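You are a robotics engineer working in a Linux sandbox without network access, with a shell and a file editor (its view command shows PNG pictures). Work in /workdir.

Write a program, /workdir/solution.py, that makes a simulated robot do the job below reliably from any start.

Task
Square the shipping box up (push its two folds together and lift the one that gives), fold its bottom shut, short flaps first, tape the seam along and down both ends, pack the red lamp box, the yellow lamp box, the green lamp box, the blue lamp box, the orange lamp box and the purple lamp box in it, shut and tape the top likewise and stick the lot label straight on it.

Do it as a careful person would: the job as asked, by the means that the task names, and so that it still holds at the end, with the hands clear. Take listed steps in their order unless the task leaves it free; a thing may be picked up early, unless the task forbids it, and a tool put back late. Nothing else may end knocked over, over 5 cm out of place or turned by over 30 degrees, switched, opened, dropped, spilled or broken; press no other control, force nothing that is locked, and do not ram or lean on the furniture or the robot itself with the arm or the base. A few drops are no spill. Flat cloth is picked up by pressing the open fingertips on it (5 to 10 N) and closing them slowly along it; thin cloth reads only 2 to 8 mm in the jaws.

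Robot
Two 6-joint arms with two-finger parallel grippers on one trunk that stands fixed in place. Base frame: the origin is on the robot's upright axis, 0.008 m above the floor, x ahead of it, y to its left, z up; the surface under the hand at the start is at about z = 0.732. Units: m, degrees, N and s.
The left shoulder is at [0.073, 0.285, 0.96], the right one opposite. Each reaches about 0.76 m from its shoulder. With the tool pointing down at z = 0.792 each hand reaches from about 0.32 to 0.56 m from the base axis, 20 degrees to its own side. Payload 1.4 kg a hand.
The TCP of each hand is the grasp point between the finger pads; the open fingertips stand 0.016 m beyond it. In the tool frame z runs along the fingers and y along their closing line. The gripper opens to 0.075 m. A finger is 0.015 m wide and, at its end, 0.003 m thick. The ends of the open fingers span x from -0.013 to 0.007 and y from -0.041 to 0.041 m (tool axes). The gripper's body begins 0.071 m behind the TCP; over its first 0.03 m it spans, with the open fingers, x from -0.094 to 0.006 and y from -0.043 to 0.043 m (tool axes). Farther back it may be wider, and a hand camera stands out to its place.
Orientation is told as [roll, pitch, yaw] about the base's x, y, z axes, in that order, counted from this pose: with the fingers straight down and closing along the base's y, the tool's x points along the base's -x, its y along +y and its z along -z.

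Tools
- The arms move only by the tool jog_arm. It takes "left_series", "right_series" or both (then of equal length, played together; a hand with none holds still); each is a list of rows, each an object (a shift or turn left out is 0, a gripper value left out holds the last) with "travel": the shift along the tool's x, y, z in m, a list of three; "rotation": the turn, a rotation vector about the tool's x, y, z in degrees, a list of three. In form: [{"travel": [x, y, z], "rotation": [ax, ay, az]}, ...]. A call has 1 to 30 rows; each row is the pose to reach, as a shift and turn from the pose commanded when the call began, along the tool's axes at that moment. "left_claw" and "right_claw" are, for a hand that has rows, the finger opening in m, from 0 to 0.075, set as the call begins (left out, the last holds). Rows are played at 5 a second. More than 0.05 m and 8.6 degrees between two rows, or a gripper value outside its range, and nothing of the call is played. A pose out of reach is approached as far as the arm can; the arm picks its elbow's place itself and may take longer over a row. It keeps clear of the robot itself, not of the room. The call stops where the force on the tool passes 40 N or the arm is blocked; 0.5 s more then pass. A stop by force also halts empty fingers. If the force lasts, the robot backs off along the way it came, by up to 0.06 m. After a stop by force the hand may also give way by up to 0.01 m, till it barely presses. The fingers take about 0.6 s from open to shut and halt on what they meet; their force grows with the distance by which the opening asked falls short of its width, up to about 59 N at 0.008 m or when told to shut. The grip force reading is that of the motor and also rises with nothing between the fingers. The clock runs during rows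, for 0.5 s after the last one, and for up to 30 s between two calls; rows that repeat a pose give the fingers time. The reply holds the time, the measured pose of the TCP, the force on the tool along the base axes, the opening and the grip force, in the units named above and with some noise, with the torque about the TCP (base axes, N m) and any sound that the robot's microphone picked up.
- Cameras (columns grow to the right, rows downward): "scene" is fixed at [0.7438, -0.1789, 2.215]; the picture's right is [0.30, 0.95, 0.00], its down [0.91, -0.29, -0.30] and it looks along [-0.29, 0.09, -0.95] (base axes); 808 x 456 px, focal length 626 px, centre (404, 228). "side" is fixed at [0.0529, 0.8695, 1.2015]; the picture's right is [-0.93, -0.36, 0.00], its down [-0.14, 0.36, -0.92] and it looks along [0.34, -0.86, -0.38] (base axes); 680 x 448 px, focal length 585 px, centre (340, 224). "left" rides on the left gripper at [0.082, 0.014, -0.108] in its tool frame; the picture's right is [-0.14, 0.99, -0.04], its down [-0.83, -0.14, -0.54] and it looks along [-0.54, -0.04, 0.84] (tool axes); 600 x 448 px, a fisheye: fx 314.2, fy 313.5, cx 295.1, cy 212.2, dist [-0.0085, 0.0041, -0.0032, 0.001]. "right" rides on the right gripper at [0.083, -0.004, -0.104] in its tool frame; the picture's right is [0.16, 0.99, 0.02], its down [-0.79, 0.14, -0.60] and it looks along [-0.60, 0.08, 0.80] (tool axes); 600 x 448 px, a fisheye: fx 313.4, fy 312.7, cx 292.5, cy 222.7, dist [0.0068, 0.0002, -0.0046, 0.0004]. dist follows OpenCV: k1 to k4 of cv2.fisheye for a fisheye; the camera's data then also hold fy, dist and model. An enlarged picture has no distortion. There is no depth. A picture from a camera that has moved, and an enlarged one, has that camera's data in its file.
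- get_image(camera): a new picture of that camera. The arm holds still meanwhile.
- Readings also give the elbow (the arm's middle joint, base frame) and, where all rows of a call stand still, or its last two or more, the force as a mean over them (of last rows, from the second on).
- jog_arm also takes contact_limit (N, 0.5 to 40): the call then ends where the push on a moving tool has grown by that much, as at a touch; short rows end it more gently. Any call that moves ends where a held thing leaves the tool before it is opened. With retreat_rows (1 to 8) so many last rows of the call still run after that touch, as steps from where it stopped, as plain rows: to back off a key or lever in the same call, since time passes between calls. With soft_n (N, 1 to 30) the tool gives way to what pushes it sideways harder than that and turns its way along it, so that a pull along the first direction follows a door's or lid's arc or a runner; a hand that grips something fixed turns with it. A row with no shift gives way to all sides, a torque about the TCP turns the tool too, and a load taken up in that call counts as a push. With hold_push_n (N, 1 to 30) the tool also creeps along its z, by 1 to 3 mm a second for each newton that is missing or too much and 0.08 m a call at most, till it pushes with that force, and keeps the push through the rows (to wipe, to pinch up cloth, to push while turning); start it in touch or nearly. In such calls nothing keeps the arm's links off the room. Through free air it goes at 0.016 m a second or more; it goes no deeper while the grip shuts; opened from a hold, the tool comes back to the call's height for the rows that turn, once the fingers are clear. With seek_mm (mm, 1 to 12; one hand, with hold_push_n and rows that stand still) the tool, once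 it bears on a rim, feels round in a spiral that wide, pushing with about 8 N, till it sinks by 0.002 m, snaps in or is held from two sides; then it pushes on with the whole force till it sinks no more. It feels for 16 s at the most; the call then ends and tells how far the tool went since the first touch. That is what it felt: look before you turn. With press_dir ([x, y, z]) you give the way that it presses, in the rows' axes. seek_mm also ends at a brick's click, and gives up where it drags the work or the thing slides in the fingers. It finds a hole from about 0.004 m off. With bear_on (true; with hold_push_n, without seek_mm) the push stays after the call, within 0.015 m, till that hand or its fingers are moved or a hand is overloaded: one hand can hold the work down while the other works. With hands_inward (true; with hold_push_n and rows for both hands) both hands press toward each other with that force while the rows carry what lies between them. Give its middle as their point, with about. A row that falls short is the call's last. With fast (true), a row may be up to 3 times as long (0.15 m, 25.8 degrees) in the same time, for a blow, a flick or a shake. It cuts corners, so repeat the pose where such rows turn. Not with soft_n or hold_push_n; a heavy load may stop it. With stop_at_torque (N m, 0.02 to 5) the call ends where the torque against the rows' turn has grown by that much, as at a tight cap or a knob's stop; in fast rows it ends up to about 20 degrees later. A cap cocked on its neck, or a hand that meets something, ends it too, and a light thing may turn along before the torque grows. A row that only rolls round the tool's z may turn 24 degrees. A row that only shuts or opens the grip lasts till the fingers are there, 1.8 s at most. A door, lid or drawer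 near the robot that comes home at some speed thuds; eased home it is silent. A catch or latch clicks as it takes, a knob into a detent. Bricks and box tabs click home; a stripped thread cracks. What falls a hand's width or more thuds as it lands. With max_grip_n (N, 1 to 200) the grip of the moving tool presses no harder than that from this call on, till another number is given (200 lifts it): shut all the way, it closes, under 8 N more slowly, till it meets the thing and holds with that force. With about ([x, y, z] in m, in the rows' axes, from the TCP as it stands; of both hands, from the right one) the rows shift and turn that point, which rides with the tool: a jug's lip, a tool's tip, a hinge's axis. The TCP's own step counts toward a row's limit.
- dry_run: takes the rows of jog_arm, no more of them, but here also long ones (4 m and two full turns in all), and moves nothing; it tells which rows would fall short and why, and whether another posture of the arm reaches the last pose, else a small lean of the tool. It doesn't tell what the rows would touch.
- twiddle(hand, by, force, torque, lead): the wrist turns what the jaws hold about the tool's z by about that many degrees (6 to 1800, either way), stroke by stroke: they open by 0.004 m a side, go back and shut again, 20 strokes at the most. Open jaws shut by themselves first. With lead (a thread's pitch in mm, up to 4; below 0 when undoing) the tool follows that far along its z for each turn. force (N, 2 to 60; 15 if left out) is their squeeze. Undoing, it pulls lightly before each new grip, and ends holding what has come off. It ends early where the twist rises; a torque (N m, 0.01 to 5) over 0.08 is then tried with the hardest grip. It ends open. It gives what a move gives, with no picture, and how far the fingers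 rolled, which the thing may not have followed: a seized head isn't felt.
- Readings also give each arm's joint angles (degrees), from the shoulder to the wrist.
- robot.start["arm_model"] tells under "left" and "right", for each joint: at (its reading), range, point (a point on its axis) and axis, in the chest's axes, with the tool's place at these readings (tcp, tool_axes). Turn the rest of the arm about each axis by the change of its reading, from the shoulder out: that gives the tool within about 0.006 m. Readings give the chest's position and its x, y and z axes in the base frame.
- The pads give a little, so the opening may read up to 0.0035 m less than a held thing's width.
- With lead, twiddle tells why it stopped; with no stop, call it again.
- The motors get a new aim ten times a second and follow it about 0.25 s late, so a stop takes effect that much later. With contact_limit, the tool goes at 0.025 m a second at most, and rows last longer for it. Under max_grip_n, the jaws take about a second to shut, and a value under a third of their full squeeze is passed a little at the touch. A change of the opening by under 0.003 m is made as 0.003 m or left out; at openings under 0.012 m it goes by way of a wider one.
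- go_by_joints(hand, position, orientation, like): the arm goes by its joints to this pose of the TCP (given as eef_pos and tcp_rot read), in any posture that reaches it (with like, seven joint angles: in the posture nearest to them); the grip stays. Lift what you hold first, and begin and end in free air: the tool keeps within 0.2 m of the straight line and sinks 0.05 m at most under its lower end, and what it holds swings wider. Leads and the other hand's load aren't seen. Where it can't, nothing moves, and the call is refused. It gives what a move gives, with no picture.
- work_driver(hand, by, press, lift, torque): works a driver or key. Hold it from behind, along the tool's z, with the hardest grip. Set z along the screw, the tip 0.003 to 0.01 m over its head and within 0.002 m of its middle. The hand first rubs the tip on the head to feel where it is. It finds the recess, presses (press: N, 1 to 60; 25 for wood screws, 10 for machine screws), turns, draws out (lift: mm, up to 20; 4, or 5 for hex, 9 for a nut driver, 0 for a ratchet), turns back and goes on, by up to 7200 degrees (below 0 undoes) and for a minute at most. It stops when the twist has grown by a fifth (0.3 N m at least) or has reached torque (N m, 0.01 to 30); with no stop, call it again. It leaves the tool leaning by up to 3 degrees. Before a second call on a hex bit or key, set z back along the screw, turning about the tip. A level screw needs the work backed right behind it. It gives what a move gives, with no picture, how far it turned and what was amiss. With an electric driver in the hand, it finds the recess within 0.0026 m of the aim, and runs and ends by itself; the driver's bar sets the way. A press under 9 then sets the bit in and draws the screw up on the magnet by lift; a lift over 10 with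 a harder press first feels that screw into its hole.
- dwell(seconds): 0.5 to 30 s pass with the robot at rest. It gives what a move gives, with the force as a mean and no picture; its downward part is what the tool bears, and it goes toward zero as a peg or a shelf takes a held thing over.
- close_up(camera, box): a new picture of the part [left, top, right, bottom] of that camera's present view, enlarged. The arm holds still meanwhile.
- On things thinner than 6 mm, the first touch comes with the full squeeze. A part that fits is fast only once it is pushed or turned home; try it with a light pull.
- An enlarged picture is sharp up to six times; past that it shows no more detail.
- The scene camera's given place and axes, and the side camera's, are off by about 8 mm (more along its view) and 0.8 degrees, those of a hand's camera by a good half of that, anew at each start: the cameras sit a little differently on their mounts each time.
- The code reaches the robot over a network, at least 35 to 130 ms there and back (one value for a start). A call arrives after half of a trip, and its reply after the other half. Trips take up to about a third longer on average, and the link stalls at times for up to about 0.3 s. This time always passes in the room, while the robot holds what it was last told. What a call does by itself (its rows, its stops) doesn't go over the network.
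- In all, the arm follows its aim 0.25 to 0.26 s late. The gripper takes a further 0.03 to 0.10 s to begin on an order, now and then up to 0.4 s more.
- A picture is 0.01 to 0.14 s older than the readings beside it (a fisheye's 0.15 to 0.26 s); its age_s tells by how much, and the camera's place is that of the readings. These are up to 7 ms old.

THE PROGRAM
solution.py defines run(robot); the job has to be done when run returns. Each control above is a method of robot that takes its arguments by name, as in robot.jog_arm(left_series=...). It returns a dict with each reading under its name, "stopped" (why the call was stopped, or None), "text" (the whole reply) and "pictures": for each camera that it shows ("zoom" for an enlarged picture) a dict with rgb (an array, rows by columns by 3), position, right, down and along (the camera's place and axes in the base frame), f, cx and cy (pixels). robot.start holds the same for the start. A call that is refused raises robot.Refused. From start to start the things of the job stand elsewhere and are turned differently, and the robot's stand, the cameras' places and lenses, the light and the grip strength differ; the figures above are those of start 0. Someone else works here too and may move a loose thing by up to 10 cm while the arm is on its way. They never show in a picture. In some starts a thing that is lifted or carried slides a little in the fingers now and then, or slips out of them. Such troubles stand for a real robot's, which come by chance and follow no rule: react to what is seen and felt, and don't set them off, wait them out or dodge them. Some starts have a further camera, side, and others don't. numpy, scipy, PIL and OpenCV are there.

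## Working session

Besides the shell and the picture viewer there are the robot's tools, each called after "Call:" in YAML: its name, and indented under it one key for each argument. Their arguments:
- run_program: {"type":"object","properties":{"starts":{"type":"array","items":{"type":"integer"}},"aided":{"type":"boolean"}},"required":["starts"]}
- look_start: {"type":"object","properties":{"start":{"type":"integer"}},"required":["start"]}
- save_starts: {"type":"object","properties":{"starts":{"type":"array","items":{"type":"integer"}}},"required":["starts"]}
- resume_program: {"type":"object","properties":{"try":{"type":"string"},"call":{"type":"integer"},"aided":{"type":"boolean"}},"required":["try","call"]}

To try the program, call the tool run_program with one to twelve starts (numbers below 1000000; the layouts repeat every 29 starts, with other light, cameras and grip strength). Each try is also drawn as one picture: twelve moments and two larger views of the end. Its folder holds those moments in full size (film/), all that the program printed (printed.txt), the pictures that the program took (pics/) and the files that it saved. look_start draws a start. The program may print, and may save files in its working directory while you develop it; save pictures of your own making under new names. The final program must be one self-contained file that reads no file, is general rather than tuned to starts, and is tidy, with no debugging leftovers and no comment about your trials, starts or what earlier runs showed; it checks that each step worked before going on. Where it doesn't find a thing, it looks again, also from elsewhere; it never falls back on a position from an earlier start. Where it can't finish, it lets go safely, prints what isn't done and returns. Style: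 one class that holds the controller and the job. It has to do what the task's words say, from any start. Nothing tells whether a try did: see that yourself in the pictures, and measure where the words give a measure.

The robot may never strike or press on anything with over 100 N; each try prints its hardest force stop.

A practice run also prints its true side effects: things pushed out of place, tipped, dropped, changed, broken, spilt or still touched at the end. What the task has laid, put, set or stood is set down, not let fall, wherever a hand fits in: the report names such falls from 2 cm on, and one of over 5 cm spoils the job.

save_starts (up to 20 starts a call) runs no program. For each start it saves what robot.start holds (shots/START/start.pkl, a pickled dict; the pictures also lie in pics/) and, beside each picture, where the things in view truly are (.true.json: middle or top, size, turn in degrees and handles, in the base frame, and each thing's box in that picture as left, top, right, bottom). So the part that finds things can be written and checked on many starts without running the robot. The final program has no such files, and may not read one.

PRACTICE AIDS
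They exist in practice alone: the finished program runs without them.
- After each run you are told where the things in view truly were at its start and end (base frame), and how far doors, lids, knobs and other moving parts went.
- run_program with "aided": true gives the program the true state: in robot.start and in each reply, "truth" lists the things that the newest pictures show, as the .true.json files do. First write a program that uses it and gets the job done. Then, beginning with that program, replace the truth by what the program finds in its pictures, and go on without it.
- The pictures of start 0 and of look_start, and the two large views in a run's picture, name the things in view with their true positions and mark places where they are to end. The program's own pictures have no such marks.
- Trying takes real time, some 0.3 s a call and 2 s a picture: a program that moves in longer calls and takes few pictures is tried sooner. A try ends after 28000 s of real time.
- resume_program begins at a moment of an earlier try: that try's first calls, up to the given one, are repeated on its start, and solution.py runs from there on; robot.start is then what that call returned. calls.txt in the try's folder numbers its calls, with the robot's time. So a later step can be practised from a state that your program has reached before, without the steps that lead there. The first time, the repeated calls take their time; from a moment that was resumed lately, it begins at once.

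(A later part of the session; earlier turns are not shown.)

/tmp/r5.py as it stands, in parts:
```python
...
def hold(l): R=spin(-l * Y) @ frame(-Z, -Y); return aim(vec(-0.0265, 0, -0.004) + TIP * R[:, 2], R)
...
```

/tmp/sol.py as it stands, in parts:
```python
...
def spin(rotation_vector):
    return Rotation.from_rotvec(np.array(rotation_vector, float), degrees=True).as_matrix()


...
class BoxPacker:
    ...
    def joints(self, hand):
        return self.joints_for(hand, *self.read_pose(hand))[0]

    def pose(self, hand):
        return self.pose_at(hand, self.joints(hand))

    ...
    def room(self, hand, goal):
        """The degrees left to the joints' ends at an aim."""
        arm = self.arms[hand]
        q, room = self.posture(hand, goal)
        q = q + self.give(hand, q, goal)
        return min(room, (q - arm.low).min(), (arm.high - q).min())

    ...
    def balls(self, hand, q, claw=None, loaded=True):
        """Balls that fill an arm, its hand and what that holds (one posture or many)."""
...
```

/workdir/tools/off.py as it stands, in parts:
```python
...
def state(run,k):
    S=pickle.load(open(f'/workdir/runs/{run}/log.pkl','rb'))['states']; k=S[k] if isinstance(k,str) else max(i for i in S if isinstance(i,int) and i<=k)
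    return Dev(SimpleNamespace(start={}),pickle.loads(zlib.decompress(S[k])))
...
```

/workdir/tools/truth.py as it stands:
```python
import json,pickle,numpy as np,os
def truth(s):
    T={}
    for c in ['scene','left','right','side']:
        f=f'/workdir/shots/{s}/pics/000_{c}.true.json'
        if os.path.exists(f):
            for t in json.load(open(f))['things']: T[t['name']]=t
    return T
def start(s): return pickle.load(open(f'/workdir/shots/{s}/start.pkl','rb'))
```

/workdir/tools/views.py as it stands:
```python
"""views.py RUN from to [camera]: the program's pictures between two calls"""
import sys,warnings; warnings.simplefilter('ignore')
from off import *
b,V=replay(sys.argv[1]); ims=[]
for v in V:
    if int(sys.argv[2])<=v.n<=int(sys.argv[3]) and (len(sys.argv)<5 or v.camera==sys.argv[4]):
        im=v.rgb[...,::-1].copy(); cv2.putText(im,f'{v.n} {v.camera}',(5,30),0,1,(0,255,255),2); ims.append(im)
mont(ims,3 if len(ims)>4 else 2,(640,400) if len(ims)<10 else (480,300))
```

```bash
cd /workdir; cat tools/trace.py; cat tools/off.py | head -80; sed -n 53,124p runs/133_start187/out.txt | cut -c1-250 | grep -v seat | head -50
```

```text
import sys; sys.path.insert(0,'/workdir/tools')
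from off import *
import pickle,warnings; warnings.simplefilter('ignore')
run,a,z=sys.argv[1],int(sys.argv[2]),int(sys.argv[3])
S=pickle.load(open(f'/workdir/runs/{run}/log.pkl','rb'))['states']
for k in sorted(k for k in S if isinstance(k,int) and a<=k<=z):
    b=Dev(SimpleNamespace(start={}),pickle.loads(zlib.decompress(S[k])))
    print(k,b.places.get('box',b.places.get('carton')).round(3),*[f"{h[0]}: {(1000*(b.pose(h).p-b.table*Z)).round()} miss {(1000*(b.pose(h).p-b.arms[h].goal.p)).round()} ff {b.arms[h].goal.force.round()} F {np.round(b.reply[h+'_ft_force'])}" for h in HANDS])
"""offline access: from off import *; b,views=replay(run[,key])"""
import sys,os,glob,types; sys.path[:0]=['/workdir/tools']; import build,dev
os.makedirs('/tmp/dry',exist_ok=True); os.chdir('/tmp/dry')
_src=build.source()+open('/workdir/tools/harness.py').read(); open('/tmp/sol.py','w').write(_src); exec(compile(_src,'/tmp/sol.py','exec'))
def replay(run,key='end'):
    d,n,st=dev.getstate(run,key); b=Dev(SimpleNamespace(start={}),pickle.loads(zlib.decompress(st)))
    if not hasattr(b,"card"): b.card=dict.fromkeys(b.lenses,b.colours["card"])
    V=_unpack(pickle.load(open(d+'/log.pkl','rb'))['views'])
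    F=sorted([f for f in glob.glob(d+'/pics/*.png') if '/000_' not in f],key=lambda f:int(f.split('/')[-1].split('_')[0]))[-len(V):]
    for v,f in zip(V,F):
        v.watched=getattr(v,'watched',v.camera); v.rgb=cv2.imread(f)[...,::-1].copy()
        if not hasattr(v,'postures'): c=Dev(SimpleNamespace(start={}),pickle.loads(zlib.decompress(dev.getstate(run,v.n)[2]))); v.postures=[(h,c.joints(h),.075) for h in HANDS]
    return b,V
def draw(b,v,solids,im=None,col=(0,0,255)):
    im=v.rgb[...,::-1].copy() if im is None else im; _,w,n=b.outline(v,solids,3)
    for p in b.project(v,w@np.vstack(solids)): cv2.circle(im,tuple(np.round(p).astype(int).tolist()),1,col,-1)
    return im
def mont(ims,cols,size=None):
    size=size or ims[0].shape[1::-1]; ims=[cv2.resize(i if i.ndim==3 else cv2.cvtColor(np.uint8(127+127*i),cv2.COLOR_GRAY2BGR),size,interpolation=cv2.INTER_AREA) for i in ims]; ims+=[ims[0]*0]*(-len(ims)%cols)
    cv2.imwrite('/workdir/view/a.png',np.vstack([np.hstack(ims[i:i+cols]) for i in range(0,len(ims),cols)]))
import truth as T
def shot(n):
    """a packer on a saved start whose looks give the start pictures"""
    import dry2
    b=Dev(dry2.Fake(T.start(n))); b.truth=T.truth(n); b.table=min(t['foot_top_z'][0] for t in b.truth.values() if 'foot_top_z' in t)
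    return b
def calibrated(run):
    b,V=replay(run); f=f'/tmp/cal_{run}.pkl'
    if not os.path.exists(f): b.flat,m=b.adjust(V[3:],b.flat); pickle.dump(b.state(),open(f,'wb'))
    b=Dev(SimpleNamespace(start={}),pickle.loads(zlib.decompress(pickle.load(open(f,'rb'))))); return b,V
def scene(n):
    """a surveyed packer for a saved start, on the kinematic stand-in"""
    b=shot(n); v=b.look('scene'); b.learn_card_colour(v); f=f'/workdir/shots/{n}/scene.pkl'; t=b.truth
    if not os.path.exists(f):
        i=t['shipping box inside']; pl={'carton':vec(*(vec(*i['top'])+.049*mix(i['yaw']+90,X,Y))[:2],i['yaw'])}; A=[];B=[]
        def pair(p,q,z): 
            if p is not None and np.linalg.norm(p[:2]-q[:2])<.045: A.append(b.project(v,vec(*p[:2],z))); B.append(vec(*q[:2],z))
        pair(b.spot_carton(v,pl['carton'],.06),pl['carton'],b.table+.01)
        l=t['lot label']; pl['label']=vec(*l['centre'][:2],l['yaw'],.075); pair(b.spot_label(v,pl['label'],.06),pl['label'],b.table+.075)
        for k in HUES:
            l=t.get(k+' lamp box') or T.truth((n+29)%58).get(k+' lamp box') if n<11 or n>28 else t.get(k+' lamp box')
            if l: pl[k]=vec(*l['centre'][:2],l['yaw'],*l['size'][1:]); pair(b.spot_lamp(k,v,pl[k],.05),pl[k],b.table+pl[k][4])
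        def r(x): b.camera_errors['scene']=x*(.008,.008,.015,.6,.6,.6); return np.r_[(b.project(v,np.array(B))-A).ravel(),x]
        r(least_squares(r,np.zeros(6),loss='soft_l1').x)
        g=b.spot_gun(v,vec(.46,.33,0),.28)
        if n==12: g=replay('076_start12')[0].places['gun']
        if n==23: c,V=calibrated('075_start23'); g=c.spot_gun(V[1],vec(.46,.33,0),.28)
        if g is None: sh=lambda p:b.gun_faces(*b.lying_gun(p)); g=b.search(v,b.hue_likeness(v,'blue'),sh,vec(.46,.33,0),.28,np.arange(-90,90,3))[0]
        pl['gun']=g; pickle.dump((b.camera_errors['scene'],pl),open(f,'wb'))
    b.camera_errors['scene'],pl=pickle.load(open(f,'rb'))
    for k,p in pl.items(): b.note(k,p)
    b.map_table([v]); b.top_view=b.sample(v.rgb,b.project(v,b.patch(vec(.5,0,b.table),.4,.75,.0038)))[::-1,::-1,::-1].copy()
    for h in HANDS: b.stand_back(h)
    return b
def plot(b,blocks,col=(0,0,255),im=None):
    im=b.top_view if im is None else im
    for k in blocks: c=corners(k); cv2.polylines(im,[cv2.convexHull(np.int32(np.c_[.75-c[:,1],.9-c[:,0]]/.0038))],True,col)
    return im
def label(im,t): cv2.putText(im,str(t),(3,im.shape[0]-5),0,.42,(255,255,255)); return im
def pretend(b):
    """stand-in that finds things where it believes them to be, and logs the worst room and gap of all moves"""
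    b.locate=lambda name,hand,*a,**k:b.places[name]; b.things_moved=lambda:False; b.expect=b.follow_box=b.peek=b.mark=lambda *a,**k:None; b.seat=lambda *a:np.zeros(6); b.roller_miss=lambda:ZERO; b.aligned_strokes=lambda:b.tape_strokes(b.arms['left'].load.hold); b.unroll=lambda w:b.work(w,.006) or 5; b.look=lambda *a:None; b.log=[]; mv=b.move; fo=b.fold; b.short=b.peek; b.fold=lambda *a:fo(*a) or True; ro=b.roll_on_wall; b.roll_on_wall=lambda *a:ro(*a) or True
    def move(ways,*a,**k):
        rows=b.between(ways,.02,8); mv(ways,*a,**k); f=[f for f in traceback.extract_stack() if f.filename=='/tmp/sol.py' and f.name not in('move_both','work','fold','unroll','roll_on_wall')][-1]; who=(__import__('re').findall(r'strokes(\.\w+)',f.line)+[f.name])[0]
        Q={h:np.array([b.posture(h,g)[0] for g in rows[h]]) for h in ways}
        for h in ways:
            room=min(b.room(h,g) for g in rows[h]); B=b.balls(h,Q[h])[:,2:]
            gaps={n:min(block_gap(B,x).min() for x in bl) for n,bl in b.obstacles.items() if n not in('carton','box','table')}
            gaps['clutter']=b.gap(B,list(b.obstacles)).min(); o=OTHER[h]; C=[b.command(h,g) for g in rows[h]]
            gaps['arm']=min(ball_gap(b.balls(h,q,None,False),b.balls(o,b.command(o,rows[o][i]) if o in ways else b.arms[o].commanded,None,False)) for i,q in enumerate(C))-.02
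            gaps['load']=min(ball_gap(b.balls(h,q),b.balls(o,Q[o][i] if o in ways else b.posture(o,b.arms[o].goal)[0])) for i,q in enumerate(Q[h]))
            gaps['table']=block_gap(B,b.obstacles['table'][0]).min()+.012
            n=min(gaps,key=gaps.get); b.log.append((who,h,room,n,gaps[n]))
    b.move=move; b.opening=lambda h:getattr(b,'W',0.021); return b
def issues(b,skip=()):
    o={}
    for who,h,room,n,g in b.log:
        if room<0: k=f'{who}/{h[0]}/room'; o[k]=min(o.get(k,0),round(room))
        if g<.004 and (who,n) not in skip: k=f'{who}/{h[0]}/{n}'; o[k]=min(o.get(k,9),round(g*1000))
    return ' '.join(f'{k}:{v}' for k,v in o.items())
   taping ease 0.2559127754129641 -0.9271838545667874
   gun ease 1.0
   box [  0.409   0.073 -65.853  87.691  90.     89.954  89.429  89.887] 0.98
   roll [-3.1  3.2  0.1] 0.4 up 0
   press [-0.  1.  1.] [ 6. -2. -4.] 1
 -44 -48 -50 -50 -41 -33 -25 -16 -6[200] !! heard: snap
   box [  0.412   0.073 -65.86   87.7    90.     90.     89.487  89.669] 1.0
   AGAIN: right end
   roll [-2.7  3.6  0. ] 0.41 up 0
   press [-1.  1.  2.] [ 8. -4. -4.] 2
 -42 -49 -51 -51 -42 -33R -26 -15 -7 12 12 11[221] !! heard: snap, rip
 11SR 11 11R 12R[226] !! heard: snap
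   box [  0.415   0.076 -66.     87.709  90.     90.     89.488  89.736] 1.01
   AGAIN: right end
   miss 0.004309726802332325
   AGAIN: the tape doesn't go on in one piece
   box [  0.414   0.076 -66.099  87.788  90.     89.981  89.351  89.762] 0.86
   taping ease 0.2677487177830382 -0.9271838545667874
   gun ease 1.0
   box [  0.415   0.076 -66.073  87.687  90.     89.952  89.443  89.796] 0.88
   roll [-3.4  3.3  0.1] 0.4 up 0
   press [-1.  1.  1.] [11. -4. -3.] 7
 -43 -49 -50 -49 -41 -33 -25 -16 -6[267] !! heard: snap
   box [  0.418   0.079 -66.296  87.699  90.     90.     89.581  89.771] 1.0
   AGAIN: right end
   roll [-2.4  3.8  0.1] 0.41 up 0
   press [-1.  1.  3.] [13. -4. -3.] 8
 -42 -52 -53 -51 -41 -34 -24 -16 -7[284] !! heard: snap
   box [  0.423   0.083 -66.42   87.794  90.     90.     89.512  89.723] 1.02
   AGAIN: right end
   miss 0.004747216014316713
   AGAIN: the tape doesn't go on in one piece
   box [  0.422   0.083 -66.375  87.693  90.     89.904  89.349  89.805] 0.89
   taping ease 0.2841567401266337 -0.9271838545667874
   gun ease 0.9929550176175702
   box [  0.426   0.085 -66.367  87.51   90.     89.916  89.399  89.72 ] 0.88
[306] !! stopped in row 3 (left hand): the held thing left the tool; the commanded pose is now the measured one
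[308] !! stopped in row 1 (left hand): the held thing left the tool; the commanded pose is now the measured one
   FALLEN ('left', 'gun') [0.3946 0.5161 0.7915]
   box [  0.404   0.076 -66.79   87.318  90.     89.954  89.469  89.787] 0.93
   taping ease 0.09788594542007394 -0.9271838545667874
   gun ease 0.5867476027043274
   box [  0.392   0.071 -67.024  87.781  90.     89.903  89.465  89.723] 0.87
   repark 0.5867476027043274 0.6661190615957694 1.0
   roll [-3.4  2.2 -0.1] 0.38 up 0
   press [1. 1. 3.] [17.  5. -3.] 9
 -41 -50R -53 -51 -42R -34 -24 -18R 1R 8R[347] !! right hand out of reach, approached as far as the arm can: row 15 (row 15: the arm would meet the robot's body; short by 0.013 m and 0.0 degrees)
ABORT tion.py", line 1862, in lay_strip
    self.work({"right": strokes.give_way}, 0.015)
    ~~~~~~~~~^^^^^^^^^^^^^^^^^^^^^^^^^^^^^^^^^^^^
```

```bash
cd /workdir/tools; ../py views.py 133_start187 184 232
```

```text
(no output)
```

View /workdir/view/a.png

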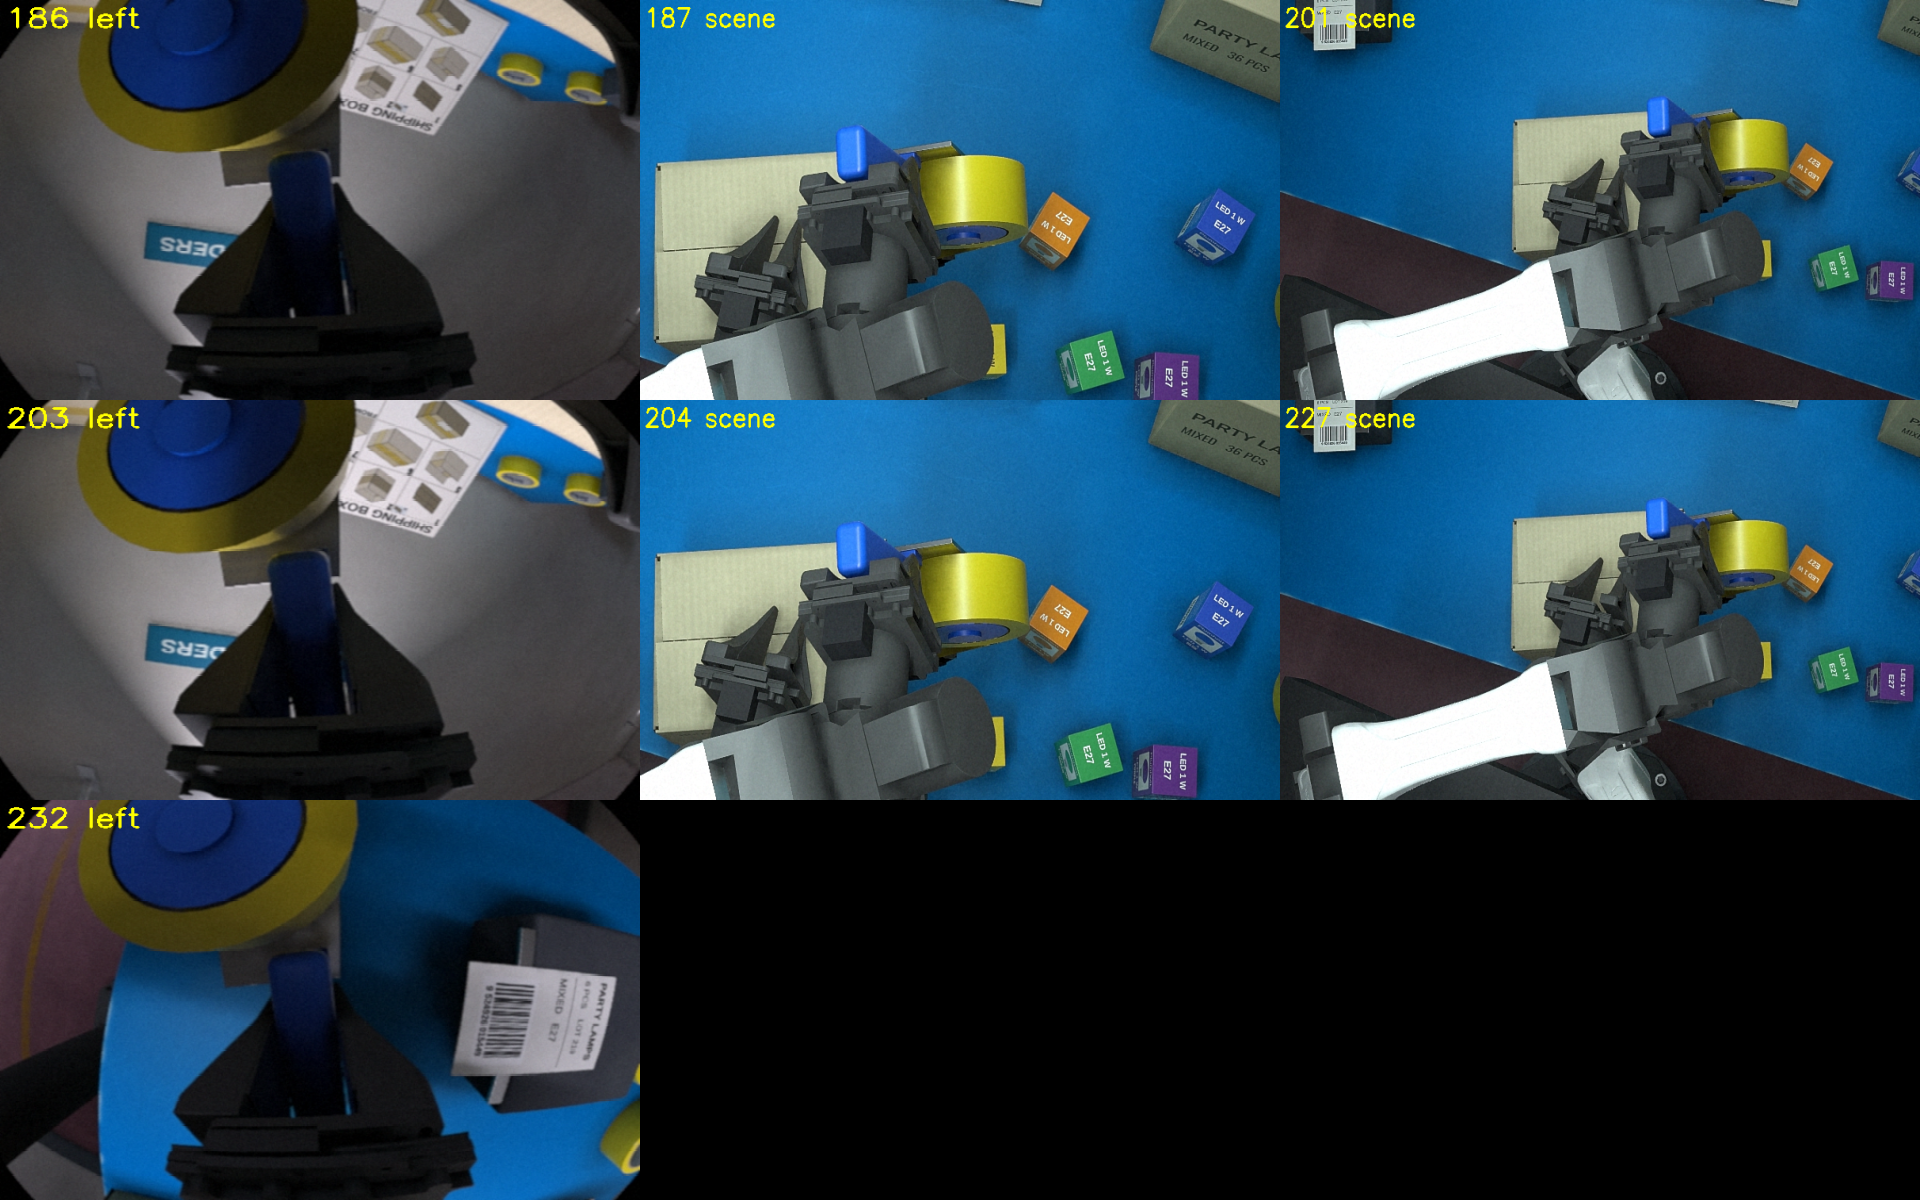

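```bash
cd /workdir; for r in runs/133_start19[2-8] runs/133_start20* runs/131_start18[0-9]; do echo $r; grep -A1 '^   press' $r/out.txt | grep -v '^--' | paste - - | awk 'NR%2==1' | cut -c1-150; done; grep -n 'def unroll' -A12 tools/harness.py; cat /tmp/c49.py
```

```text
runs/133_start192
   press [-5. -4. -2.] [25. -2. -7.] 1	 -46 -52R -56 -53 -44R -37 -27R -18 0R 8 8R 4RRRRR   box [  0.427   0.065 -65.265  86.434  90.     89.769  89.2
   press [-4. -2. -2.] [12. -5. -8.] 17	 -45 -52 -46 -35R -24 -16R 0R 11R 5RRRRR   box [  0.434   0.07  -62.497  90.342  90.     89.84   90.195  90.  
runs/133_start193
   press [-3.  1.  3.] [ 9. -2. -7.] 1	 -41 -44 -49 -49 -47 -33R -25 -16R -8 10R 7RRRRRR   box [  0.432   0.069 -66.496  86.563  90.     89.915  89.61
   press [-4.  5.  1.] [ 8. -5. -9.] 15	 -43 -48 -42 -35R -23 -14R -7 11R 7RRRRRR   box [  0.443   0.057 -71.348  91.557  90.     89.976  89.752  90. 
runs/133_start194
   press [-5.  2.  3.] [ 6. -1. -7.] 1	 -41 -46R -48 -48 -40R -33 -23 -14R -4[230] reach -12.5 left [ 51.  46.  14.  81. 142.  56.]
   press [-5.  3.  2.] [  8.  -6. -10.] 16	 -41 -49R -46 -34R -23R -13 2R 9R 5RRRRR   box [  0.459   0.059 -72.393  90.868  89.652  89.699  90.     90
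runs/133_start195
   press [-2.  1.  3.] [ 7. -4. -7.] 1	 -41 -48 -51 -50 -41 -34R -24 -16R -8 10R 7RRRRRR   box [  0.441   0.046 -70.701  86.973  90.     89.904  89.47
   press [-2.  5.  5.] [ 8. -4. -9.] 15	 -40 -48R -41 -30R -21R -13 1R 11 11 11R 7RRRRR   box [  0.457   0.062 -65.522  91.191  90.     89.923  89.552
runs/133_start196
   press [-3.  0.  0.] [ 7. -1. -7.] 1	 -44 -48 -50 -50 -42 -35R -26 -17R -9 12R 6RRRRRR   box [  0.421   0.069 -72.593  86.655  90.     89.825  89.62
   press [-4. -0.  1.] [  6.  -6. -10.] 15	 -42 -52 -45 -37R -23 -14R -5 13R 7RRRRRR   box [  0.472   0.051 -68.221  90.46   90.     89.738  89.641  9
runs/133_start197
   press [-5.  0.  3.] [ 7. -1. -5.] 1	 -41 -46 -50 -50 -42 -32R -24 -15R -7[210] reach -4.3 left [ 52.  44.  21.  69. 146.  49.]
runs/133_start198
   press [-1.  2.  2.] [ 7. -4. -8.] 1	 -41 -49R -51 -51 -41R -34 -24 -17R -7[196] reach -5.6 left [ 51.  42.  21.  74. 140.  55.]
   press [-1.  3.  4.] [  7.  -7. -10.] 15	 -40 -48R -41R -32 -24 -16R 4R 9R 6RRRRR   box [  0.424   0.089 -60.744  90.83   89.923  89.978  90.     89
runs/133_start200
   press [-4. -3. -0.] [ 8. -2. -9.] 1	 -44 -50 -53 -52 -43 -34R -27 -16R -8 12R 8RRRRRR   box [  0.435   0.074 -68.68   87.447  90.     89.694  89.64
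   press [-3. -2.  0.] [  6.  -6. -11.] 15	 -43 -50 -44 -36R -27 -15R -4 10 10 10R 6RRRRR   box [  0.46    0.064 -68.179  90.922  90.     89.697  89.6
runs/133_start201
   press [-3.  1.  6.] [ 6. -2. -9.] 2	 -39 -45R -49 -48 -45 -32R -24 -15R -6 12R 8RRRRRR   box [  0.44    0.057 -71.743  87.234  89.863  90.     90. 
   press [-2.  2.  0.] [  8.  -5. -12.] 16	 -44 -50 -45 -34R -23R -14 2R 9R 6RRRRRR   box [  0.461   0.054 -68.07   90.807  89.488  90.     90.     89
runs/133_start202
   press [-2.  0.  3.] [ 8. -4. -8.] 1	 -42 -45R -49 -49 -42R -35 -26 -20R -6 9 9R 6RRRRR   box [  0.427   0.078 -68.084  87.45   89.646  90.     90. 
   press [-3.  1.  2.] [  7.  -7. -10.] 16	 -42 -50R -42R -32 -23R -16 -1R[445] reach -2.8 left [ 48.  52.  23.  81. 148.  71.]
runs/131_start183
   press [-1.  2.  3.] [10. -3. -5.] 1	 -42 -46 -47 -47 -42 -32R -23 -16R -7[202] reach -13.7 left [ 48.  51.  14.  78. 149.  56.]
   press [-1.  4.  3.] [ 8. -5. -7.] 15	 -42 -47 -42 -32R -22 -15R -4[449] reach -13.1 left [ 47.  56.  14.  74. 137.  61.]
runs/131_start184
   press [-3.  3.  4.] [ 6. -3. -6.] 1	 -41 -49R -52 -51 -39R -31 -23 -15R 5R[225] reach -13.2 left [ 54.  53.  13.  65. 160.  48.]
   press [-3.  5.  4.] [ 6. -5. -8.] 15	 -40 -48R -42R -31 -21R -13 -1R 9R 4RRRRR   box [  0.452   0.05  -70.395  89.559  90.     89.758  89.845  90. 
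runs/131_start185
   press [-4.  3.  3.] [10. -1. -4.] 1	 -40 -45R -48 -47 -42 -31R -23 -14R -5 10R 7RRRRRR   box [  0.454   0.052 -73.981  87.117  90.     89.749  89.6
   press [-3.  4.  6.] [ 7. -5. -7.] 15	 -40 -49R -41R -29 -20R -14 3R[502] reach -13.2 left [ 50.  60.  13.  72. 151.  61.]
runs/131_start186
   press [-6.  2.  1.] [ 6. -3. -6.] 1	 -42 -46R -48 -48 -43R -36 -25 -17R -8 10R 5RRRRRR   box [  0.419   0.073 -63.09   87.325  89.841  89.724  89.5
   press [-5.  1. -0.] [ 6. -4. -8.] 16	 -44 -51 -44R -36 -26 -15R 0R 9R 5RRRRR   box [  0.447   0.052 -69.759  91.391  90.044  89.809  89.458  90.   
runs/131_start187
runs/131_start188
   press [-2.  1.  3.] [ 8. -2. -7.] 2	 -41 -48R -52 -51 -43 -36R -25 -19R -8 10R 6RRRRRR   box [  0.439   0.07  -74.499  87.507  90.     90.     89.6
   press [-3.  4.  4.] [ 8. -5. -9.] 17	 -40 -49 -42 -31R -22 -17R -1 11 11 11R 7RRRRR   box [  0.437   0.059 -62.219  91.445  90.     89.932  89.535 
runs/131_start189
   press [-6. -4. -2.] [ 6. -4. -9.] 1	 -46 -50 -52 -51 -44 -37R -27 -18R -9[196] reach -13.0 left [ 53.  51.  13.  67. 149.  51.]
   press [-6.  0. -1.] [  7.  -6. -11.] 15	 -45 -50 -47 -34R -23 -14R -7 12R 8RRRRRR   box [  0.467   0.062 -67.701  91.119  90.     90.     89.491  8
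61:    def unroll(s, ways):
62-        n = len(s.heard); r = BoxPacker.unroll(s, ways); p = s.pose('left')
63-        x = (p.p + p.R @ s.arms['left'].load.point - s.on_box(aim(ZERO, DOWN)).p) @ spin(s.places['box'][2] * Z)
64-        print(' %d%s' % (round(x[2] * 1000), ''.join(h[0].upper() for h in s.heard[n:])), end='', file=_out); return r
65-    def short(s, tag=''):
66-        t = s.fresh; b = t.get('shipping box', {})
67-        P(f'  [{s.n}] {tag} T:', b.get('centre'), b.get('yaw'), b.get('tilt'), 'in', t.get('shipping box inside', {}).get('top'), 'th', [v['now'] for k, v in t.items() if 'wall' in k][:2],
68-          ' '.join(k[13] + k.split()[3][0] + '=' + str(int(v['now'])) for k, v in sorted(t.items()) if 'flap' in k))
69-    def peek(s, tag='', at=None, size=0.16, camera='side'):
70-        at = vec(0.44, 0.03, 0.85) if at is None else at
71-        s.look(camera if camera in s.lenses else 'scene', corners(Block(at, np.eye(3), np.full(3, size)))); s.short(tag)
72-    def dump(s): pickle.dump(dict(views=s.views, states=s.states), open('log.pkl', 'wb'))
73-def run(robot):
import sys,glob; sys.path.insert(0,'/workdir/tools')
from off import *
for run in sys.argv[1:]:
    V=unpack(pickle.load(open(f'/workdir/runs/{run}/log.pkl','rb'))['views'])
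    for v in V:
        t=v.truth.get('blue tape gun'); 
        if not t or v.camera!='scene' or t['centre'][2]<.85: continue
        b=state(run,v.n); l=b.arms['left'].load
        if not l: continue
        ps=b.pose('left'); R=ps.R@l.hold.R.T; p=ps.p-R@l.hold.p; B=spin(b.places['box'][2]*Z)
        c=p+R@vec(.0255,.0135,0); i=v.truth.get('shipping box inside'); 
        print(run,v.n,'true-est',(1000*(t['centre']-c)@B).round(),'roller',(1000*(p+R@ROLLER-b.on_box(aim(ZERO,DOWN)).p)@B).round(),'box err',i and (1000*(i['top']-b.on_box(aim(ZERO,DOWN)).p)@B).round(),'yaw',t['yaw'],round(b.places['box'][2]),i and i['yaw'],'tilt',t['tilt'],'axis',(R[:,2]@B).round(3))
print(t)
```

```bash
cd /workdir; ./py /tmp/c49.py 133_start192 133_start193 133_start194 133_start195 133_start198 133_start202 131_start183 131_start189 | grep 'roller \[1[45]' | cut -c1-150; cat > /tmp/c52.py <<'E'
import sys; sys.path.insert(0,'/workdir/tools')
from off import *
for run,calls in (('133_start187',(189,191,193,195,197,206,210,214,334,338,342)),):
  for n in calls:
    b=state(run,n); l=b.arms['left'].load; q=b.joints('left')
    L=b.balls('left',q); R=b.balls('right',b.joints('right'))
    d=cdist(L[:,:3],R[:,:3])-L[:,3:]-R[:,3]; i,j=np.unravel_index(d.argmin(),d.shape)
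    ps=b.pose('left'); G=ps.R@l.hold.R.T; B=spin(b.places['box'][2]*Z)
    print(n,'gap',round(1000*d.min()),i,len(L)-len(l.balls),j,'q',q.round(1),'cmd-q',(b.arms['left'].commanded-q).round(1),'room',round(b.room('left',b.arms['left'].goal),1),'lean',(G[:,0]@B).round(2))
E
./py /tmp/c52.py
```

```text
133_start192 217 true-est [ 4. -1.  6.] roller [149.  -1.   1.] box err [-4.  0. -4.] yaw -62.0 -66 -66.0 tilt 92 axis [-0.001 -1.     0.01 ]
133_start192 453 true-est [5. 2. 3.] roller [151.   3.   2.] box err [  -1.    0. -105.] yaw -61.0 -63 -63.0 tilt 91 axis [ 0.006 -1.    -0.012]
133_start193 209 true-est [4. 3. 3.] roller [150.   6.   4.] box err [-2.  2. -6.] yaw -63.0 -66 -66.0 tilt 91 axis [ 0.01  -1.    -0.025]
133_start193 458 true-est [4. 6. 1.] roller [152.   1.   3.] box err [  -2.    2. -107.] yaw -71.0 -71 -71.0 tilt 90 axis [ 0.    -1.    -0.009]
133_start194 216 true-est [3. 3. 4.] roller [152.   6.   5.] box err [-4.  0. -5.] yaw -72.0 -72 -73.0 tilt 90 axis [ 0.013 -0.999 -0.033]
133_start194 458 true-est [3. 7. 4.] roller [152.   4.   4.] box err [  -2.   -1. -105.] yaw -72.0 -72 -72.0 tilt 90 axis [ 0.004 -1.    -0.022]
133_start195 209 true-est [4. 2. 4.] roller [152.   3.   6.] box err [-3.  0. -4.] yaw -71.0 -71 -71.0 tilt 90 axis [-0.001 -1.    -0.009]
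133_start195 451 true-est [4. 3. 3.] roller [152.   6.   4.] box err [  -0.    1. -104.] yaw -66.0 -65 -65.0 tilt 90 axis [ 0.014 -1.    -0.025]
133_start198 183 true-est [ 3. -1.  3.] roller [150.   2.   5.] box err [-1.  2. -6.] yaw -72.0 -71 -72.0 tilt 90 axis [ 0.006 -1.    -0.016]
133_start198 414 true-est [4. 1. 2.] roller [151.   3.   3.] box err [   0.    1. -107.] yaw -62.0 -60 -61.0 tilt 90 axis [ 0.008 -1.    -0.02 ]
133_start202 198 true-est [4. 2. 5.] roller [152.   1.   4.] box err [-1.  2. -5.] yaw -65.0 -67 -68.0 tilt 91 axis [ 0.004 -1.     0.   ]
133_start202 433 true-est [2. 2. 6.] roller [151.   4.   5.] box err [   0.   -1. -106.] yaw -56.0 -57 -57.0 tilt 91 axis [ 0.009 -1.    -0.016]
131_start183 188 true-est [ 1. -9.  2.] roller [150.   7.   4.] box err [-1.  0. -5.] yaw -60.0 -64 -65.0 tilt 92 axis [ 0.012 -0.999 -0.031]
131_start183 438 true-est [ 2. -5. -4.] roller [150.  14.   6.] box err [   1.    1. -107.] yaw -68.0 -66 -66.0 tilt 89 axis [ 0.028 -0.998 -0.062]
131_start189 182 true-est [ 6.  6. -2.] roller [153.  -0.   2.] box err [-3.  0. -7.] yaw -61.0 -74 -74.0 tilt 95 axis [-0.002 -1.    -0.003]
131_start189 436 true-est [ 6.  5. -2.] roller [151.  -0.   6.] box err [  -2.    1. -107.] yaw -66.0 -68 -68.0 tilt 91 axis [ 0.002 -1.    -0.002]
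189 gap 53 14 107 8 q [ 54.8  28.7  65.   49.2 152.6  64.5] cmd-q [-1.3 -1.3  0.5 11.7  7.5 -8.7] room 16.4 lean [ 0.24  0.01 -0.97]
191 gap 51 14 107 8 q [ 54.9  28.1  67.2  47.4 152.6  64.5] cmd-q [-1.4 -1.   0.9 11.4  7.5 -8.6] room 16.4 lean [ 0.24  0.01 -0.97]
193 gap 51 14 107 8 q [ 54.8  27.8  68.2  46.1 152.4  63.6] cmd-q [-1.4 -0.7 -0.2 12.7  7.7 -7.8] room 16.4 lean [ 0.24  0.01 -0.97]
195 gap 55 18 107 8 q [ 54.8  28.7  62.5  51.4 152.2  64.3] cmd-q [-1.3 -0.9  0.  11.9  8.  -8.5] room 16.4 lean [ 0.24  0.   -0.97]
197 gap 56 18 107 8 q [ 54.7  30.2  56.1  56.5 151.9  64.2] cmd-q [-1.3 -1.1  0.2 11.7  8.2 -8.4] room 16.4 lean [ 0.24 -0.   -0.97]
206 gap 54 14 107 8 q [ 54.6  28.8  64.8  49.1 152.7  64.3] cmd-q [-1.3 -1.3  0.8 11.1  7.6 -9. ] room 16.2 lean [ 0.24  0.01 -0.97]
210 gap 51 14 107 8 q [ 54.6  28.1  67.8  46.3 152.7  64. ] cmd-q [-1.4 -1.2  0.5 11.6  7.5 -8.7] room 16.2 lean [ 0.24  0.01 -0.97]
214 gap 57 18 107 8 q [ 54.6  29.9  56.8  55.5 152.2  63.7] cmd-q [-1.3 -1.  -0.  11.8  8.1 -8.4] room 16.2 lean [ 0.24 -0.   -0.97]
334 gap 39 18 107 8 q [ 57.4  26.5  67.1  52.  152.8  67.7] cmd-q [-1.2 -1.2  0.9 11.9  7.5 -8.7] room 16.2 lean [ 0.25  0.01 -0.97]
338 gap 40 18 107 8 q [ 57.5  26.2  69.9  49.3 152.8  67.2] cmd-q [-1.3 -0.9  0.1 12.7  7.6 -8.1] room 16.2 lean [ 0.24  0.01 -0.97]
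342 gap 40 18 107 8 q [ 57.4  28.1  59.1  58.3 152.5  67.2] cmd-q [-1.2 -1.  -0.6 12.9  7.9 -8.1] room 15.3 lean [ 0.24  0.   -0.97]
```

```bash
cd /workdir; ./py tools/trace.py 133_start187 298 332 | cut -c1-200; sed -n 305,322p runs/133_start187/calls.txt | cut -c1-160; grep -c 'AGAIN: right' runs/12[34]*/out.txt runs/13[13]*/out.txt | grep -v ':0';  grep -c 'AGAIN: left' runs/12[34]*/out.txt runs/13[13]*/out.txt | grep -v ':0'
```

```text
298 [  0.422   0.083 -66.375  87.693] l: [217. 391. 326.] miss [2. 2. 0.] ff [0. 0. 0.] F [1. 0. 2.] r: [451.  64. 192.] miss [  0. -11.  -2.] ff [  0.   0. -19.] F [-2. -4. 19.]
299 [  0.426   0.085 -66.367  87.51 ] l: [389. 502.  91.] miss [-1. -1.  1.] ff [0. 0. 0.] F [-5. -1. -0.] r: [451.  63. 192.] miss [  0. -11.  -2.] ff [  0.   0. -19.] F [-2. -3. 18.]
301 [  0.426   0.085 -66.367  87.51 ] l: [389. 503.  91.] miss [-0.  0.  1.] ff [0. 0. 0.] F [-1. -0. -0.] r: [451.  63. 192.] miss [  0. -11.  -2.] ff [  0.   0. -19.] F [-1. -4. 19.]
302 [  0.426   0.085 -66.367  87.51 ] l: [395. 508.  12.] miss [ 3. -1.  2.] ff [0. 0. 0.] F [ 0. -0.  1.] r: [451.  63. 192.] miss [  0. -11.  -2.] ff [  0.   0. -19.] F [-2. -4. 19.]
305 [  0.426   0.085 -66.367  87.51 ] l: [394. 507.  12.] miss [ 1. -1.  1.] ff [0. 0. 0.] F [ 2. -0.  1.] r: [451.  63. 192.] miss [  0. -11.  -2.] ff [  0.   0. -19.] F [-1. -4. 18.]
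313 [  0.426   0.085 -66.367  87.51 ] l: [217. 390. 327.] miss [1. 1. 1.] ff [0. 0. 0.] F [-0. -1.  1.] r: [458.  65. 216.] miss [-0.  0.  0.] ff [0. 0. 0.] F [ 0. -0. -0.]
314 [  0.426   0.085 -66.367  87.51 ] l: [217. 390. 327.] miss [1. 1. 1.] ff [0. 0. 0.] F [-0. -1.  1.] r: [458.  65. 216.] miss [-0.  0.  0.] ff [0. 0. 0.] F [ 0. -0. -0.]
315 [  0.426   0.085 -66.367  87.51 ] l: [217. 390. 328.] miss [1. 1. 1.] ff [0. 0. 0.] F [ 1. -1.  1.] r: [458.  65. 216.] miss [-0.  0.  0.] ff [0. 0. 0.] F [ 0. -0. -1.]
316 [  0.426   0.085 -66.367  87.51 ] l: [217. 390. 328.] miss [1. 1. 1.] ff [0. 0. 0.] F [ 1. -1.  1.] r: [458.  65. 216.] miss [-0.  0.  0.] ff [0. 0. 0.] F [ 0. -0. -1.]
317 [  0.404   0.076 -66.79   87.318] l: [217. 390. 328.] miss [1. 1. 1.] ff [0. 0. 0.] F [0. 1. 1.] r: [442.  60. 192.] miss [ 9. -8. -2.] ff [  0.   0. -19.] F [ 6.  3. 17.]
318 [  0.404   0.076 -66.79   87.318] l: [217. 390. 328.] miss [1. 1. 1.] ff [0. 0. 0.] F [0. 1. 1.] r: [442.  60. 192.] miss [ 9. -8. -2.] ff [  0.   0. -19.] F [ 6.  3. 17.]
319 [  0.392   0.071 -67.024  87.781] l: [406. 508.  91.] miss [-0. -1.  1.] ff [0. 0. 0.] F [ 4.  1. -1.] r: [442.  60. 192.] miss [ 9. -8. -2.] ff [  0.   0. -19.] F [ 5.  2. 15.]
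321 [  0.392   0.071 -67.024  87.781] l: [406. 508.  91.] miss [-1. -1.  1.] ff [0. 0. 0.] F [-0.  0.  1.] r: [442.  60. 192.] miss [ 9. -8. -2.] ff [  0.   0. -19.] F [ 4.  1. 17.]
322 [  0.392   0.071 -67.024  87.781] l: [403. 510.  20.] miss [-1. -1. 10.] ff [0. 0. 0.] F [-2. -1.  3.] r: [441.  60. 192.] miss [ 8. -8. -2.] ff [  0.   0. -19.] F [ 5.  2. 16.]
325 [  0.392   0.071 -67.024  87.781] l: [402. 509.  17.] miss [-2. -1.  7.] ff [0. 0. 0.] F [-0. -1.  3.] r: [441.  60. 192.] miss [ 8. -8. -2.] ff [  0.   0. -19.] F [ 4.  1. 16.]
326 [  0.392   0.071 -67.024  87.781] l: [403. 512.  56.] miss [-1.  2. -0.] ff [0. 0. 0.] F [-3. -1. -4.] r: [441.  60. 192.] miss [ 8. -8. -2.] ff [  0.   0. -19.] F [ 5.  2. 17.]
328 [  0.392   0.071 -67.024  87.781] l: [297. 331. 436.] miss [ 1. -0.  4.] ff [0. 0. 0.] F [ 0.  2. -6.] r: [441.  60. 192.] miss [ 8. -8. -2.] ff [  0.   0. -19.] F [ 5.  2. 17.]
329 [  0.392   0.071 -67.024  87.781] l: [450. -27. 378.] miss [2. 3. 3.] ff [0. 0. 0.] F [-1.  3. -7.] r: [442.  59. 191.] miss [ 9. -9. -3.] ff [  0.   0. -19.] F [ 4.  0. 17.]
331 [  0.392   0.071 -67.024  87.781] l: [449. -28. 378.] miss [0. 2. 3.] ff [0. 0. 0.] F [-0.  0. -4.] r: [441.  59. 191.] miss [ 8. -9. -3.] ff [  0.   0. -19.] F [ 4.  0. 17.]
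332 [  0.392   0.071 -67.024  87.781] l: [449. -28. 378.] miss [0. 2. 3.] ff [0. 0. 0.] F [-0.  0. -4.] r: [441.  59. 191.] miss [ 8. -9. -3.] ff [  0.   0. -19.] F [ 4.  0. 17.]
305 592.7 s get_image
306 595.1 s jog_arm
307 596.5 s dwell
308 597.3 s jog_arm
309 598.7 s dwell
310 599.5 s jog_arm
311 601.1 s jog_arm
312 601.9 s go_by_joints
313 605.5 s jog_arm
314 605.6 s close_up
315 606.7 s jog_arm
316 606.8 s close_up
317 609.1 s jog_arm
318 609.2 s close_up
319 623.2 s jog_arm
320 624.3 s dwell
321 624.4 s get_image
322 626.7 s jog_arm
runs/133_start187/out.txt:4
```

```bash
cd /workdir; grep -l go_by_joints runs/1[0-3]*/calls.txt | wc -l; for f in runs/12*/calls.txt runs/13*/calls.txt; do n=$(grep -c go_by $f); [ $n -gt 2 ] && echo $f $n $(grep go_by $f | cut -d' ' -f1 | tr '\n' ' '); done; grep -h 'stopped in' runs/12[0-4]*/out.txt runs/13[13]*/out.txt | sed 's/^.*\[\([0-9]*\)\] !!/\1/' | cut -c1-110; sed -n 1,60p tools/harness.py; sed -n 73,100p tools/harness.py; cat tools/dev.py | head -30; cat dev/d63.py
```

```text
142
runs/120_start12/calls.txt 6 1 3 88 107 492 494
runs/120_start20/calls.txt 6 1 3 269 271 518 520
runs/120_start22/calls.txt 6 1 3 265 267 523 525
runs/122_start123/calls.txt 4 1 3 491 493
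runs/122_start127/calls.txt 4 1 3 87 105
runs/122_start129/calls.txt 6 1 3 239 241 493 495
runs/122_start131/calls.txt 8 1 3 182 223 250 252 491 493
runs/122_start134/calls.txt 6 1 3 558 560 631 633
runs/123_start126/calls.txt 4 1 3 112 115
runs/123_start170/calls.txt 4 1 3 507 509
runs/124_start126/calls.txt 3 1 3 466
runs/124_start177/calls.txt 4 1 3 290 292
runs/129_start177/calls.txt 4 1 3 290 292
runs/130_start177/calls.txt 4 1 3 290 292
runs/131_start185/calls.txt 4 1 3 471 508
runs/131_start187/calls.txt 3 1 3 88
runs/133_start187/calls.txt 3 1 3 312
106 stopped in row 9 (left hand): the force on the tool passed its limit at 40 N (the readings are from after 
RuntimeError: a move was cut short: stopped in row 9 (left hand): the force on the tool passed its limit at 40
132 stopped in row 28 (left hand): the arm was blocked (arm near the robot's body); the commanded pose is now 
RuntimeError: a move was cut short: stopped in row 28 (left hand): the arm was blocked (arm near the robot's b
84 stopped in row 3 (left hand): the held thing left the tool; the commanded pose is now the measured one
484 stopped in row 5 (right hand): the held thing left the tool; the commanded pose is now the measured one
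158 stopped in row 13 (right hand): the force on the tool passed its limit at 40 N (the readings are from afte
RuntimeError: a move was cut short: stopped in row 13 (right hand): the force on the tool passed its limit at 
260 stopped in row 1 (right hand): the held thing left the tool; the commanded pose is now the measured one
502 stopped in row 1 (right hand): the held thing left the tool; the commanded pose is now the measured one
247 stopped in row 1 (right hand): the held thing left the tool; the commanded pose is now the measured one
514 stopped in row 1 (right hand): the held thing left the tool; the commanded pose is now the measured one
483 stopped in row 1 (right hand): the held thing left the tool; the commanded pose is now the measured one
83 stopped in row 4 (left hand): the held thing left the tool; the commanded pose is now the measured one
230 stopped in row 1 (right hand): the held thing left the tool; the commanded pose is now the measured one
485 stopped in row 1 (right hand): the held thing left the tool; the commanded pose is now the measured one
178 stopped in row 1 (left hand): the held thing left the tool; the commanded pose is now the measured one
241 stopped in row 1 (right hand): the held thing left the tool; the commanded pose is now the measured one
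482 stopped in row 1 (right hand): the held thing left the tool; the commanded pose is now the measured one
549 stopped in row 1 (right hand): the held thing left the tool; the commanded pose is now the measured one
623 stopped in row 4 (right hand): the held thing left the tool; the commanded pose is now the measured one
108 stopped in row 3 (right hand): the held thing left the tool; the commanded pose is now the measured one
221 stopped in row 8 (left hand): the arm was blocked; the commanded pose is now the measured one
RuntimeError: a move was cut short: stopped in row 8 (left hand): the arm was blocked; the commanded pose is n
494 stopped in row 2 (right hand): the held thing left the tool; the commanded pose is now the measured one
462 stopped in row 3 (left hand): the held thing left the tool; the commanded pose is now the measured one
405 stopped in row 7 (left hand): the force on the tool passed its limit at 40 N (the readings are from after 
408 stopped in row 1 (left hand): the force on the tool passed its limit at 45 N (the readings are from after 
411 stopped in row 1 (left hand): the force on the tool passed its limit at 43 N (the readings are from after 
RuntimeError: a move was cut short: stopped in row 1 (left hand): the force on the tool passed its limit at 43
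275 stopped in row 2 (right hand): the held thing left the tool; the commanded pose is now the measured one
467 stopped in row 1 (left hand): the held thing left the tool; the commanded pose is now the measured one
84 stopped in row 25 (left hand): the held thing left the tool; the commanded pose is now the measured one
306 stopped in row 3 (left hand): the held thing left the tool; the commanded pose is now the measured one
308 stopped in row 1 (left hand): the held thing left the tool; the commanded pose is now the measured one

# ======================================================================= dev harness
import pickle, base64, zlib, traceback, time
np.set_printoptions(precision=4, suppress=True, linewidth=190)
_out = open('out.txt', 'w')
def P(*a): print(*a, file=_out, flush=True)
def _pack(o):
    if isinstance(o, Aim): return ('__Aim', tuple(o))
    if isinstance(o, Block): return ('__Block', tuple(o))
    if isinstance(o, SimpleNamespace): return ('__NS', _pack(vars(o)))
    if isinstance(o, dict): return {k: _pack(v) for k, v in o.items()}
    if isinstance(o, (list, tuple)): return type(o)(_pack(v) for v in o)
    return o
def _unpack(o):
    if isinstance(o, tuple) and len(o) == 2 and isinstance(o[0], str) and o[0].startswith('__'):
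        return Aim(*o[1]) if o[0] == '__Aim' else Block(*o[1]) if o[0] == '__Block' else SimpleNamespace(**_unpack(o[1]))
    if isinstance(o, dict): return {k: _unpack(v) for k, v in o.items()}
    if isinstance(o, (list, tuple)): return type(o)(_unpack(v) for v in o)
    return o
class Halt(BaseException): pass
class Dev(BoxPacker):
    def __init__(s, robot, state=None):
        s.views = []; s.states = {}; s.truth = {t['name']: t for t in robot.start.get('truth', [])}; s.fresh = {}; s.n = 0
        if state: s.__dict__.update(_unpack(state)); s.robot = robot
        else: BoxPacker.__init__(s, robot)
        for k in HUES:
            if k in s.places and len(s.places[k]) == 5: s.places[k] = np.r_[s.places[k], 0]
        for l in s.lenses.values():
            if 'shape' in l: l['rgb'] = np.zeros(l['shape'], np.uint8)
    def state(s):
        d = {k: v for k, v in vars(s).items() if k not in ('robot', 'views', 'states') and not callable(v)}
        d['reply'] = {k: v for k, v in s.reply.items() if k not in ('pictures', 'truth')}
        d['lenses'] = {c: dict({k: v for k, v in l.items() if k != 'rgb'}, shape=l['rgb'].shape) for c, l in s.lenses.items()}
        return zlib.compress(pickle.dumps(_pack(d)))
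    def note(s, k, p): return BoxPacker.note(s, k, np.r_[p, 0] if k in HUES and len(p) == 5 else p)
    def mark(s, tag=''):
        s.states[s.n] = s.state()
        if tag: P(f'\n== [{s.n}] t={s.reply.get("clock")} {tag}'); s.states[tag] = s.n
    def call(s, tool, **k):
        s.n += 1
        try: r = BoxPacker.call(s, tool, **k)
        except s.robot.Refused as e: P(f'[{s.n}] REFUSED', tool, str(e)[:150]); raise
        if 'truth' in r: s.fresh = {t['name']: t for t in r['truth']}; s.truth.update(s.fresh)
        for l in r['text'].split('\n'):
            if any(w in l for w in ('stopped', 'out of reach', 'leant')) or ('heard' in l and l.strip('heard: rip,')): P(f'[{s.n}] !!', l[:170])
        return r
    def look(s, *a, **k):
        v = BoxPacker.look(s, *a, **k); v.n = s.n
        s.views.append(_pack(SimpleNamespace(**{k: x for k, x in vars(v).items() if k != 'rgb'}, truth=s.fresh))); s.mark()
        return v
    def command(s, hand, goal):
        q = BoxPacker.command(s, hand, goal); r = s.room(hand, goal)
        if r < getattr(s, 'worst', (0,))[0]: s.worst = (round(r, 1), hand, s.posture(hand, goal)[0].round())
        return q
    def move(s, *a, **k):
        s.worst = (0,); BoxPacker.move(s, *a, **k); s.mark()
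        if s.worst[0] < -2: P(f'[{s.n}] reach', *s.worst)
    def travel(s, *a, **k):
        s.worst = (0,); BoxPacker.travel(s, *a, **k); s.mark()
        if s.worst[0] < -2: P(f'[{s.n}] reach (travel)', *s.worst)
def run(robot):
    s = Dev(robot, STATE and pickle.loads(zlib.decompress(base64.b64decode(STATE))))
    try: main(s)
    except BaseException: P('ABORT', traceback.format_exc()[-900:])
    s.mark('end'); s.dump()
def _peek_ends(s):
    if not PEEK_ENDS: return
    for h in HANDS:
        pts = np.array([s.on_box(aim(vec(-SIDE[h] * .114, a, z), DOWN)).p for a in (-.05, .05) for z in (-.09, 0)])
        for q in s.viewpoints(h, pts - .035 * Z, 1, .22, -.8 * SIDE[h] * mix(s.places['box'][2], X, Y)):
            s.travel(h, s.pose_at(h, q), OPEN); s.look(h, pts); P('ENDPIC', s.n)
        s.stand_back(h)
Dev.peek_ends = _peek_ends; PEEK_ENDS = False
"""dev.py script [runprefix call|tag]: builds solution.py = src + harness + dev/script.py"""
import sys,glob,pickle,base64,os; sys.path[:0]=['/workdir/tools']; import build
def text(script,state=None):
    return build.source()+open('/workdir/tools/harness.py').read()+f'STATE={state and base64.b64encode(state)!r}\n'+(open('/workdir/tools/logs.py').read() if os.path.exists('/workdir/tools/logs.py') else '')+open(f'/workdir/dev/{script}.py').read()
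def getstate(run,key):
    d=glob.glob(f'/workdir/runs/{run}')+glob.glob(f'/workdir/runs/{run}*'); S=pickle.load(open(d[0]+'/log.pkl','rb'))['states']; n=int(key) if str(key).isdigit() else S[key]
    return d[0],n,S[n]
if __name__=='__main__':
    st=None
    if len(sys.argv)>2: d,n,st=getstate(*sys.argv[2:4]); print(d,n)
    open('/workdir/solution.py','w').write(text(sys.argv[1],st))
def main(s):
    p=vec(0.3753,0.509,124.4728); l=s.arms['left'].load; arm=s.arms['left']
    g=s.grasp('gun',p,l.hold,.045); end=s.command('left',g); way=s.route('left',s.joints('left'),end-s.give('left',end,g))
    way = [np.clip(q + s.give('left', q, g), arm.low, arm.high) for q in way[:-1]] + [end]
    def rep():
        s.look('left'); t=s.fresh.get('blue tape gun',{}); P(s.n,s.pose('left').p,s.opening('left'),s.reply['left_grasp_force'],s.reply['left_ft_force'],t.get('centre'),t.get('yaw'),t.get('tilt'))
    rep()
    for q in (way[0],(way[0]+way[1])/2,way[1],way[2]):
        s.play({'left':[q]}); rep()
```

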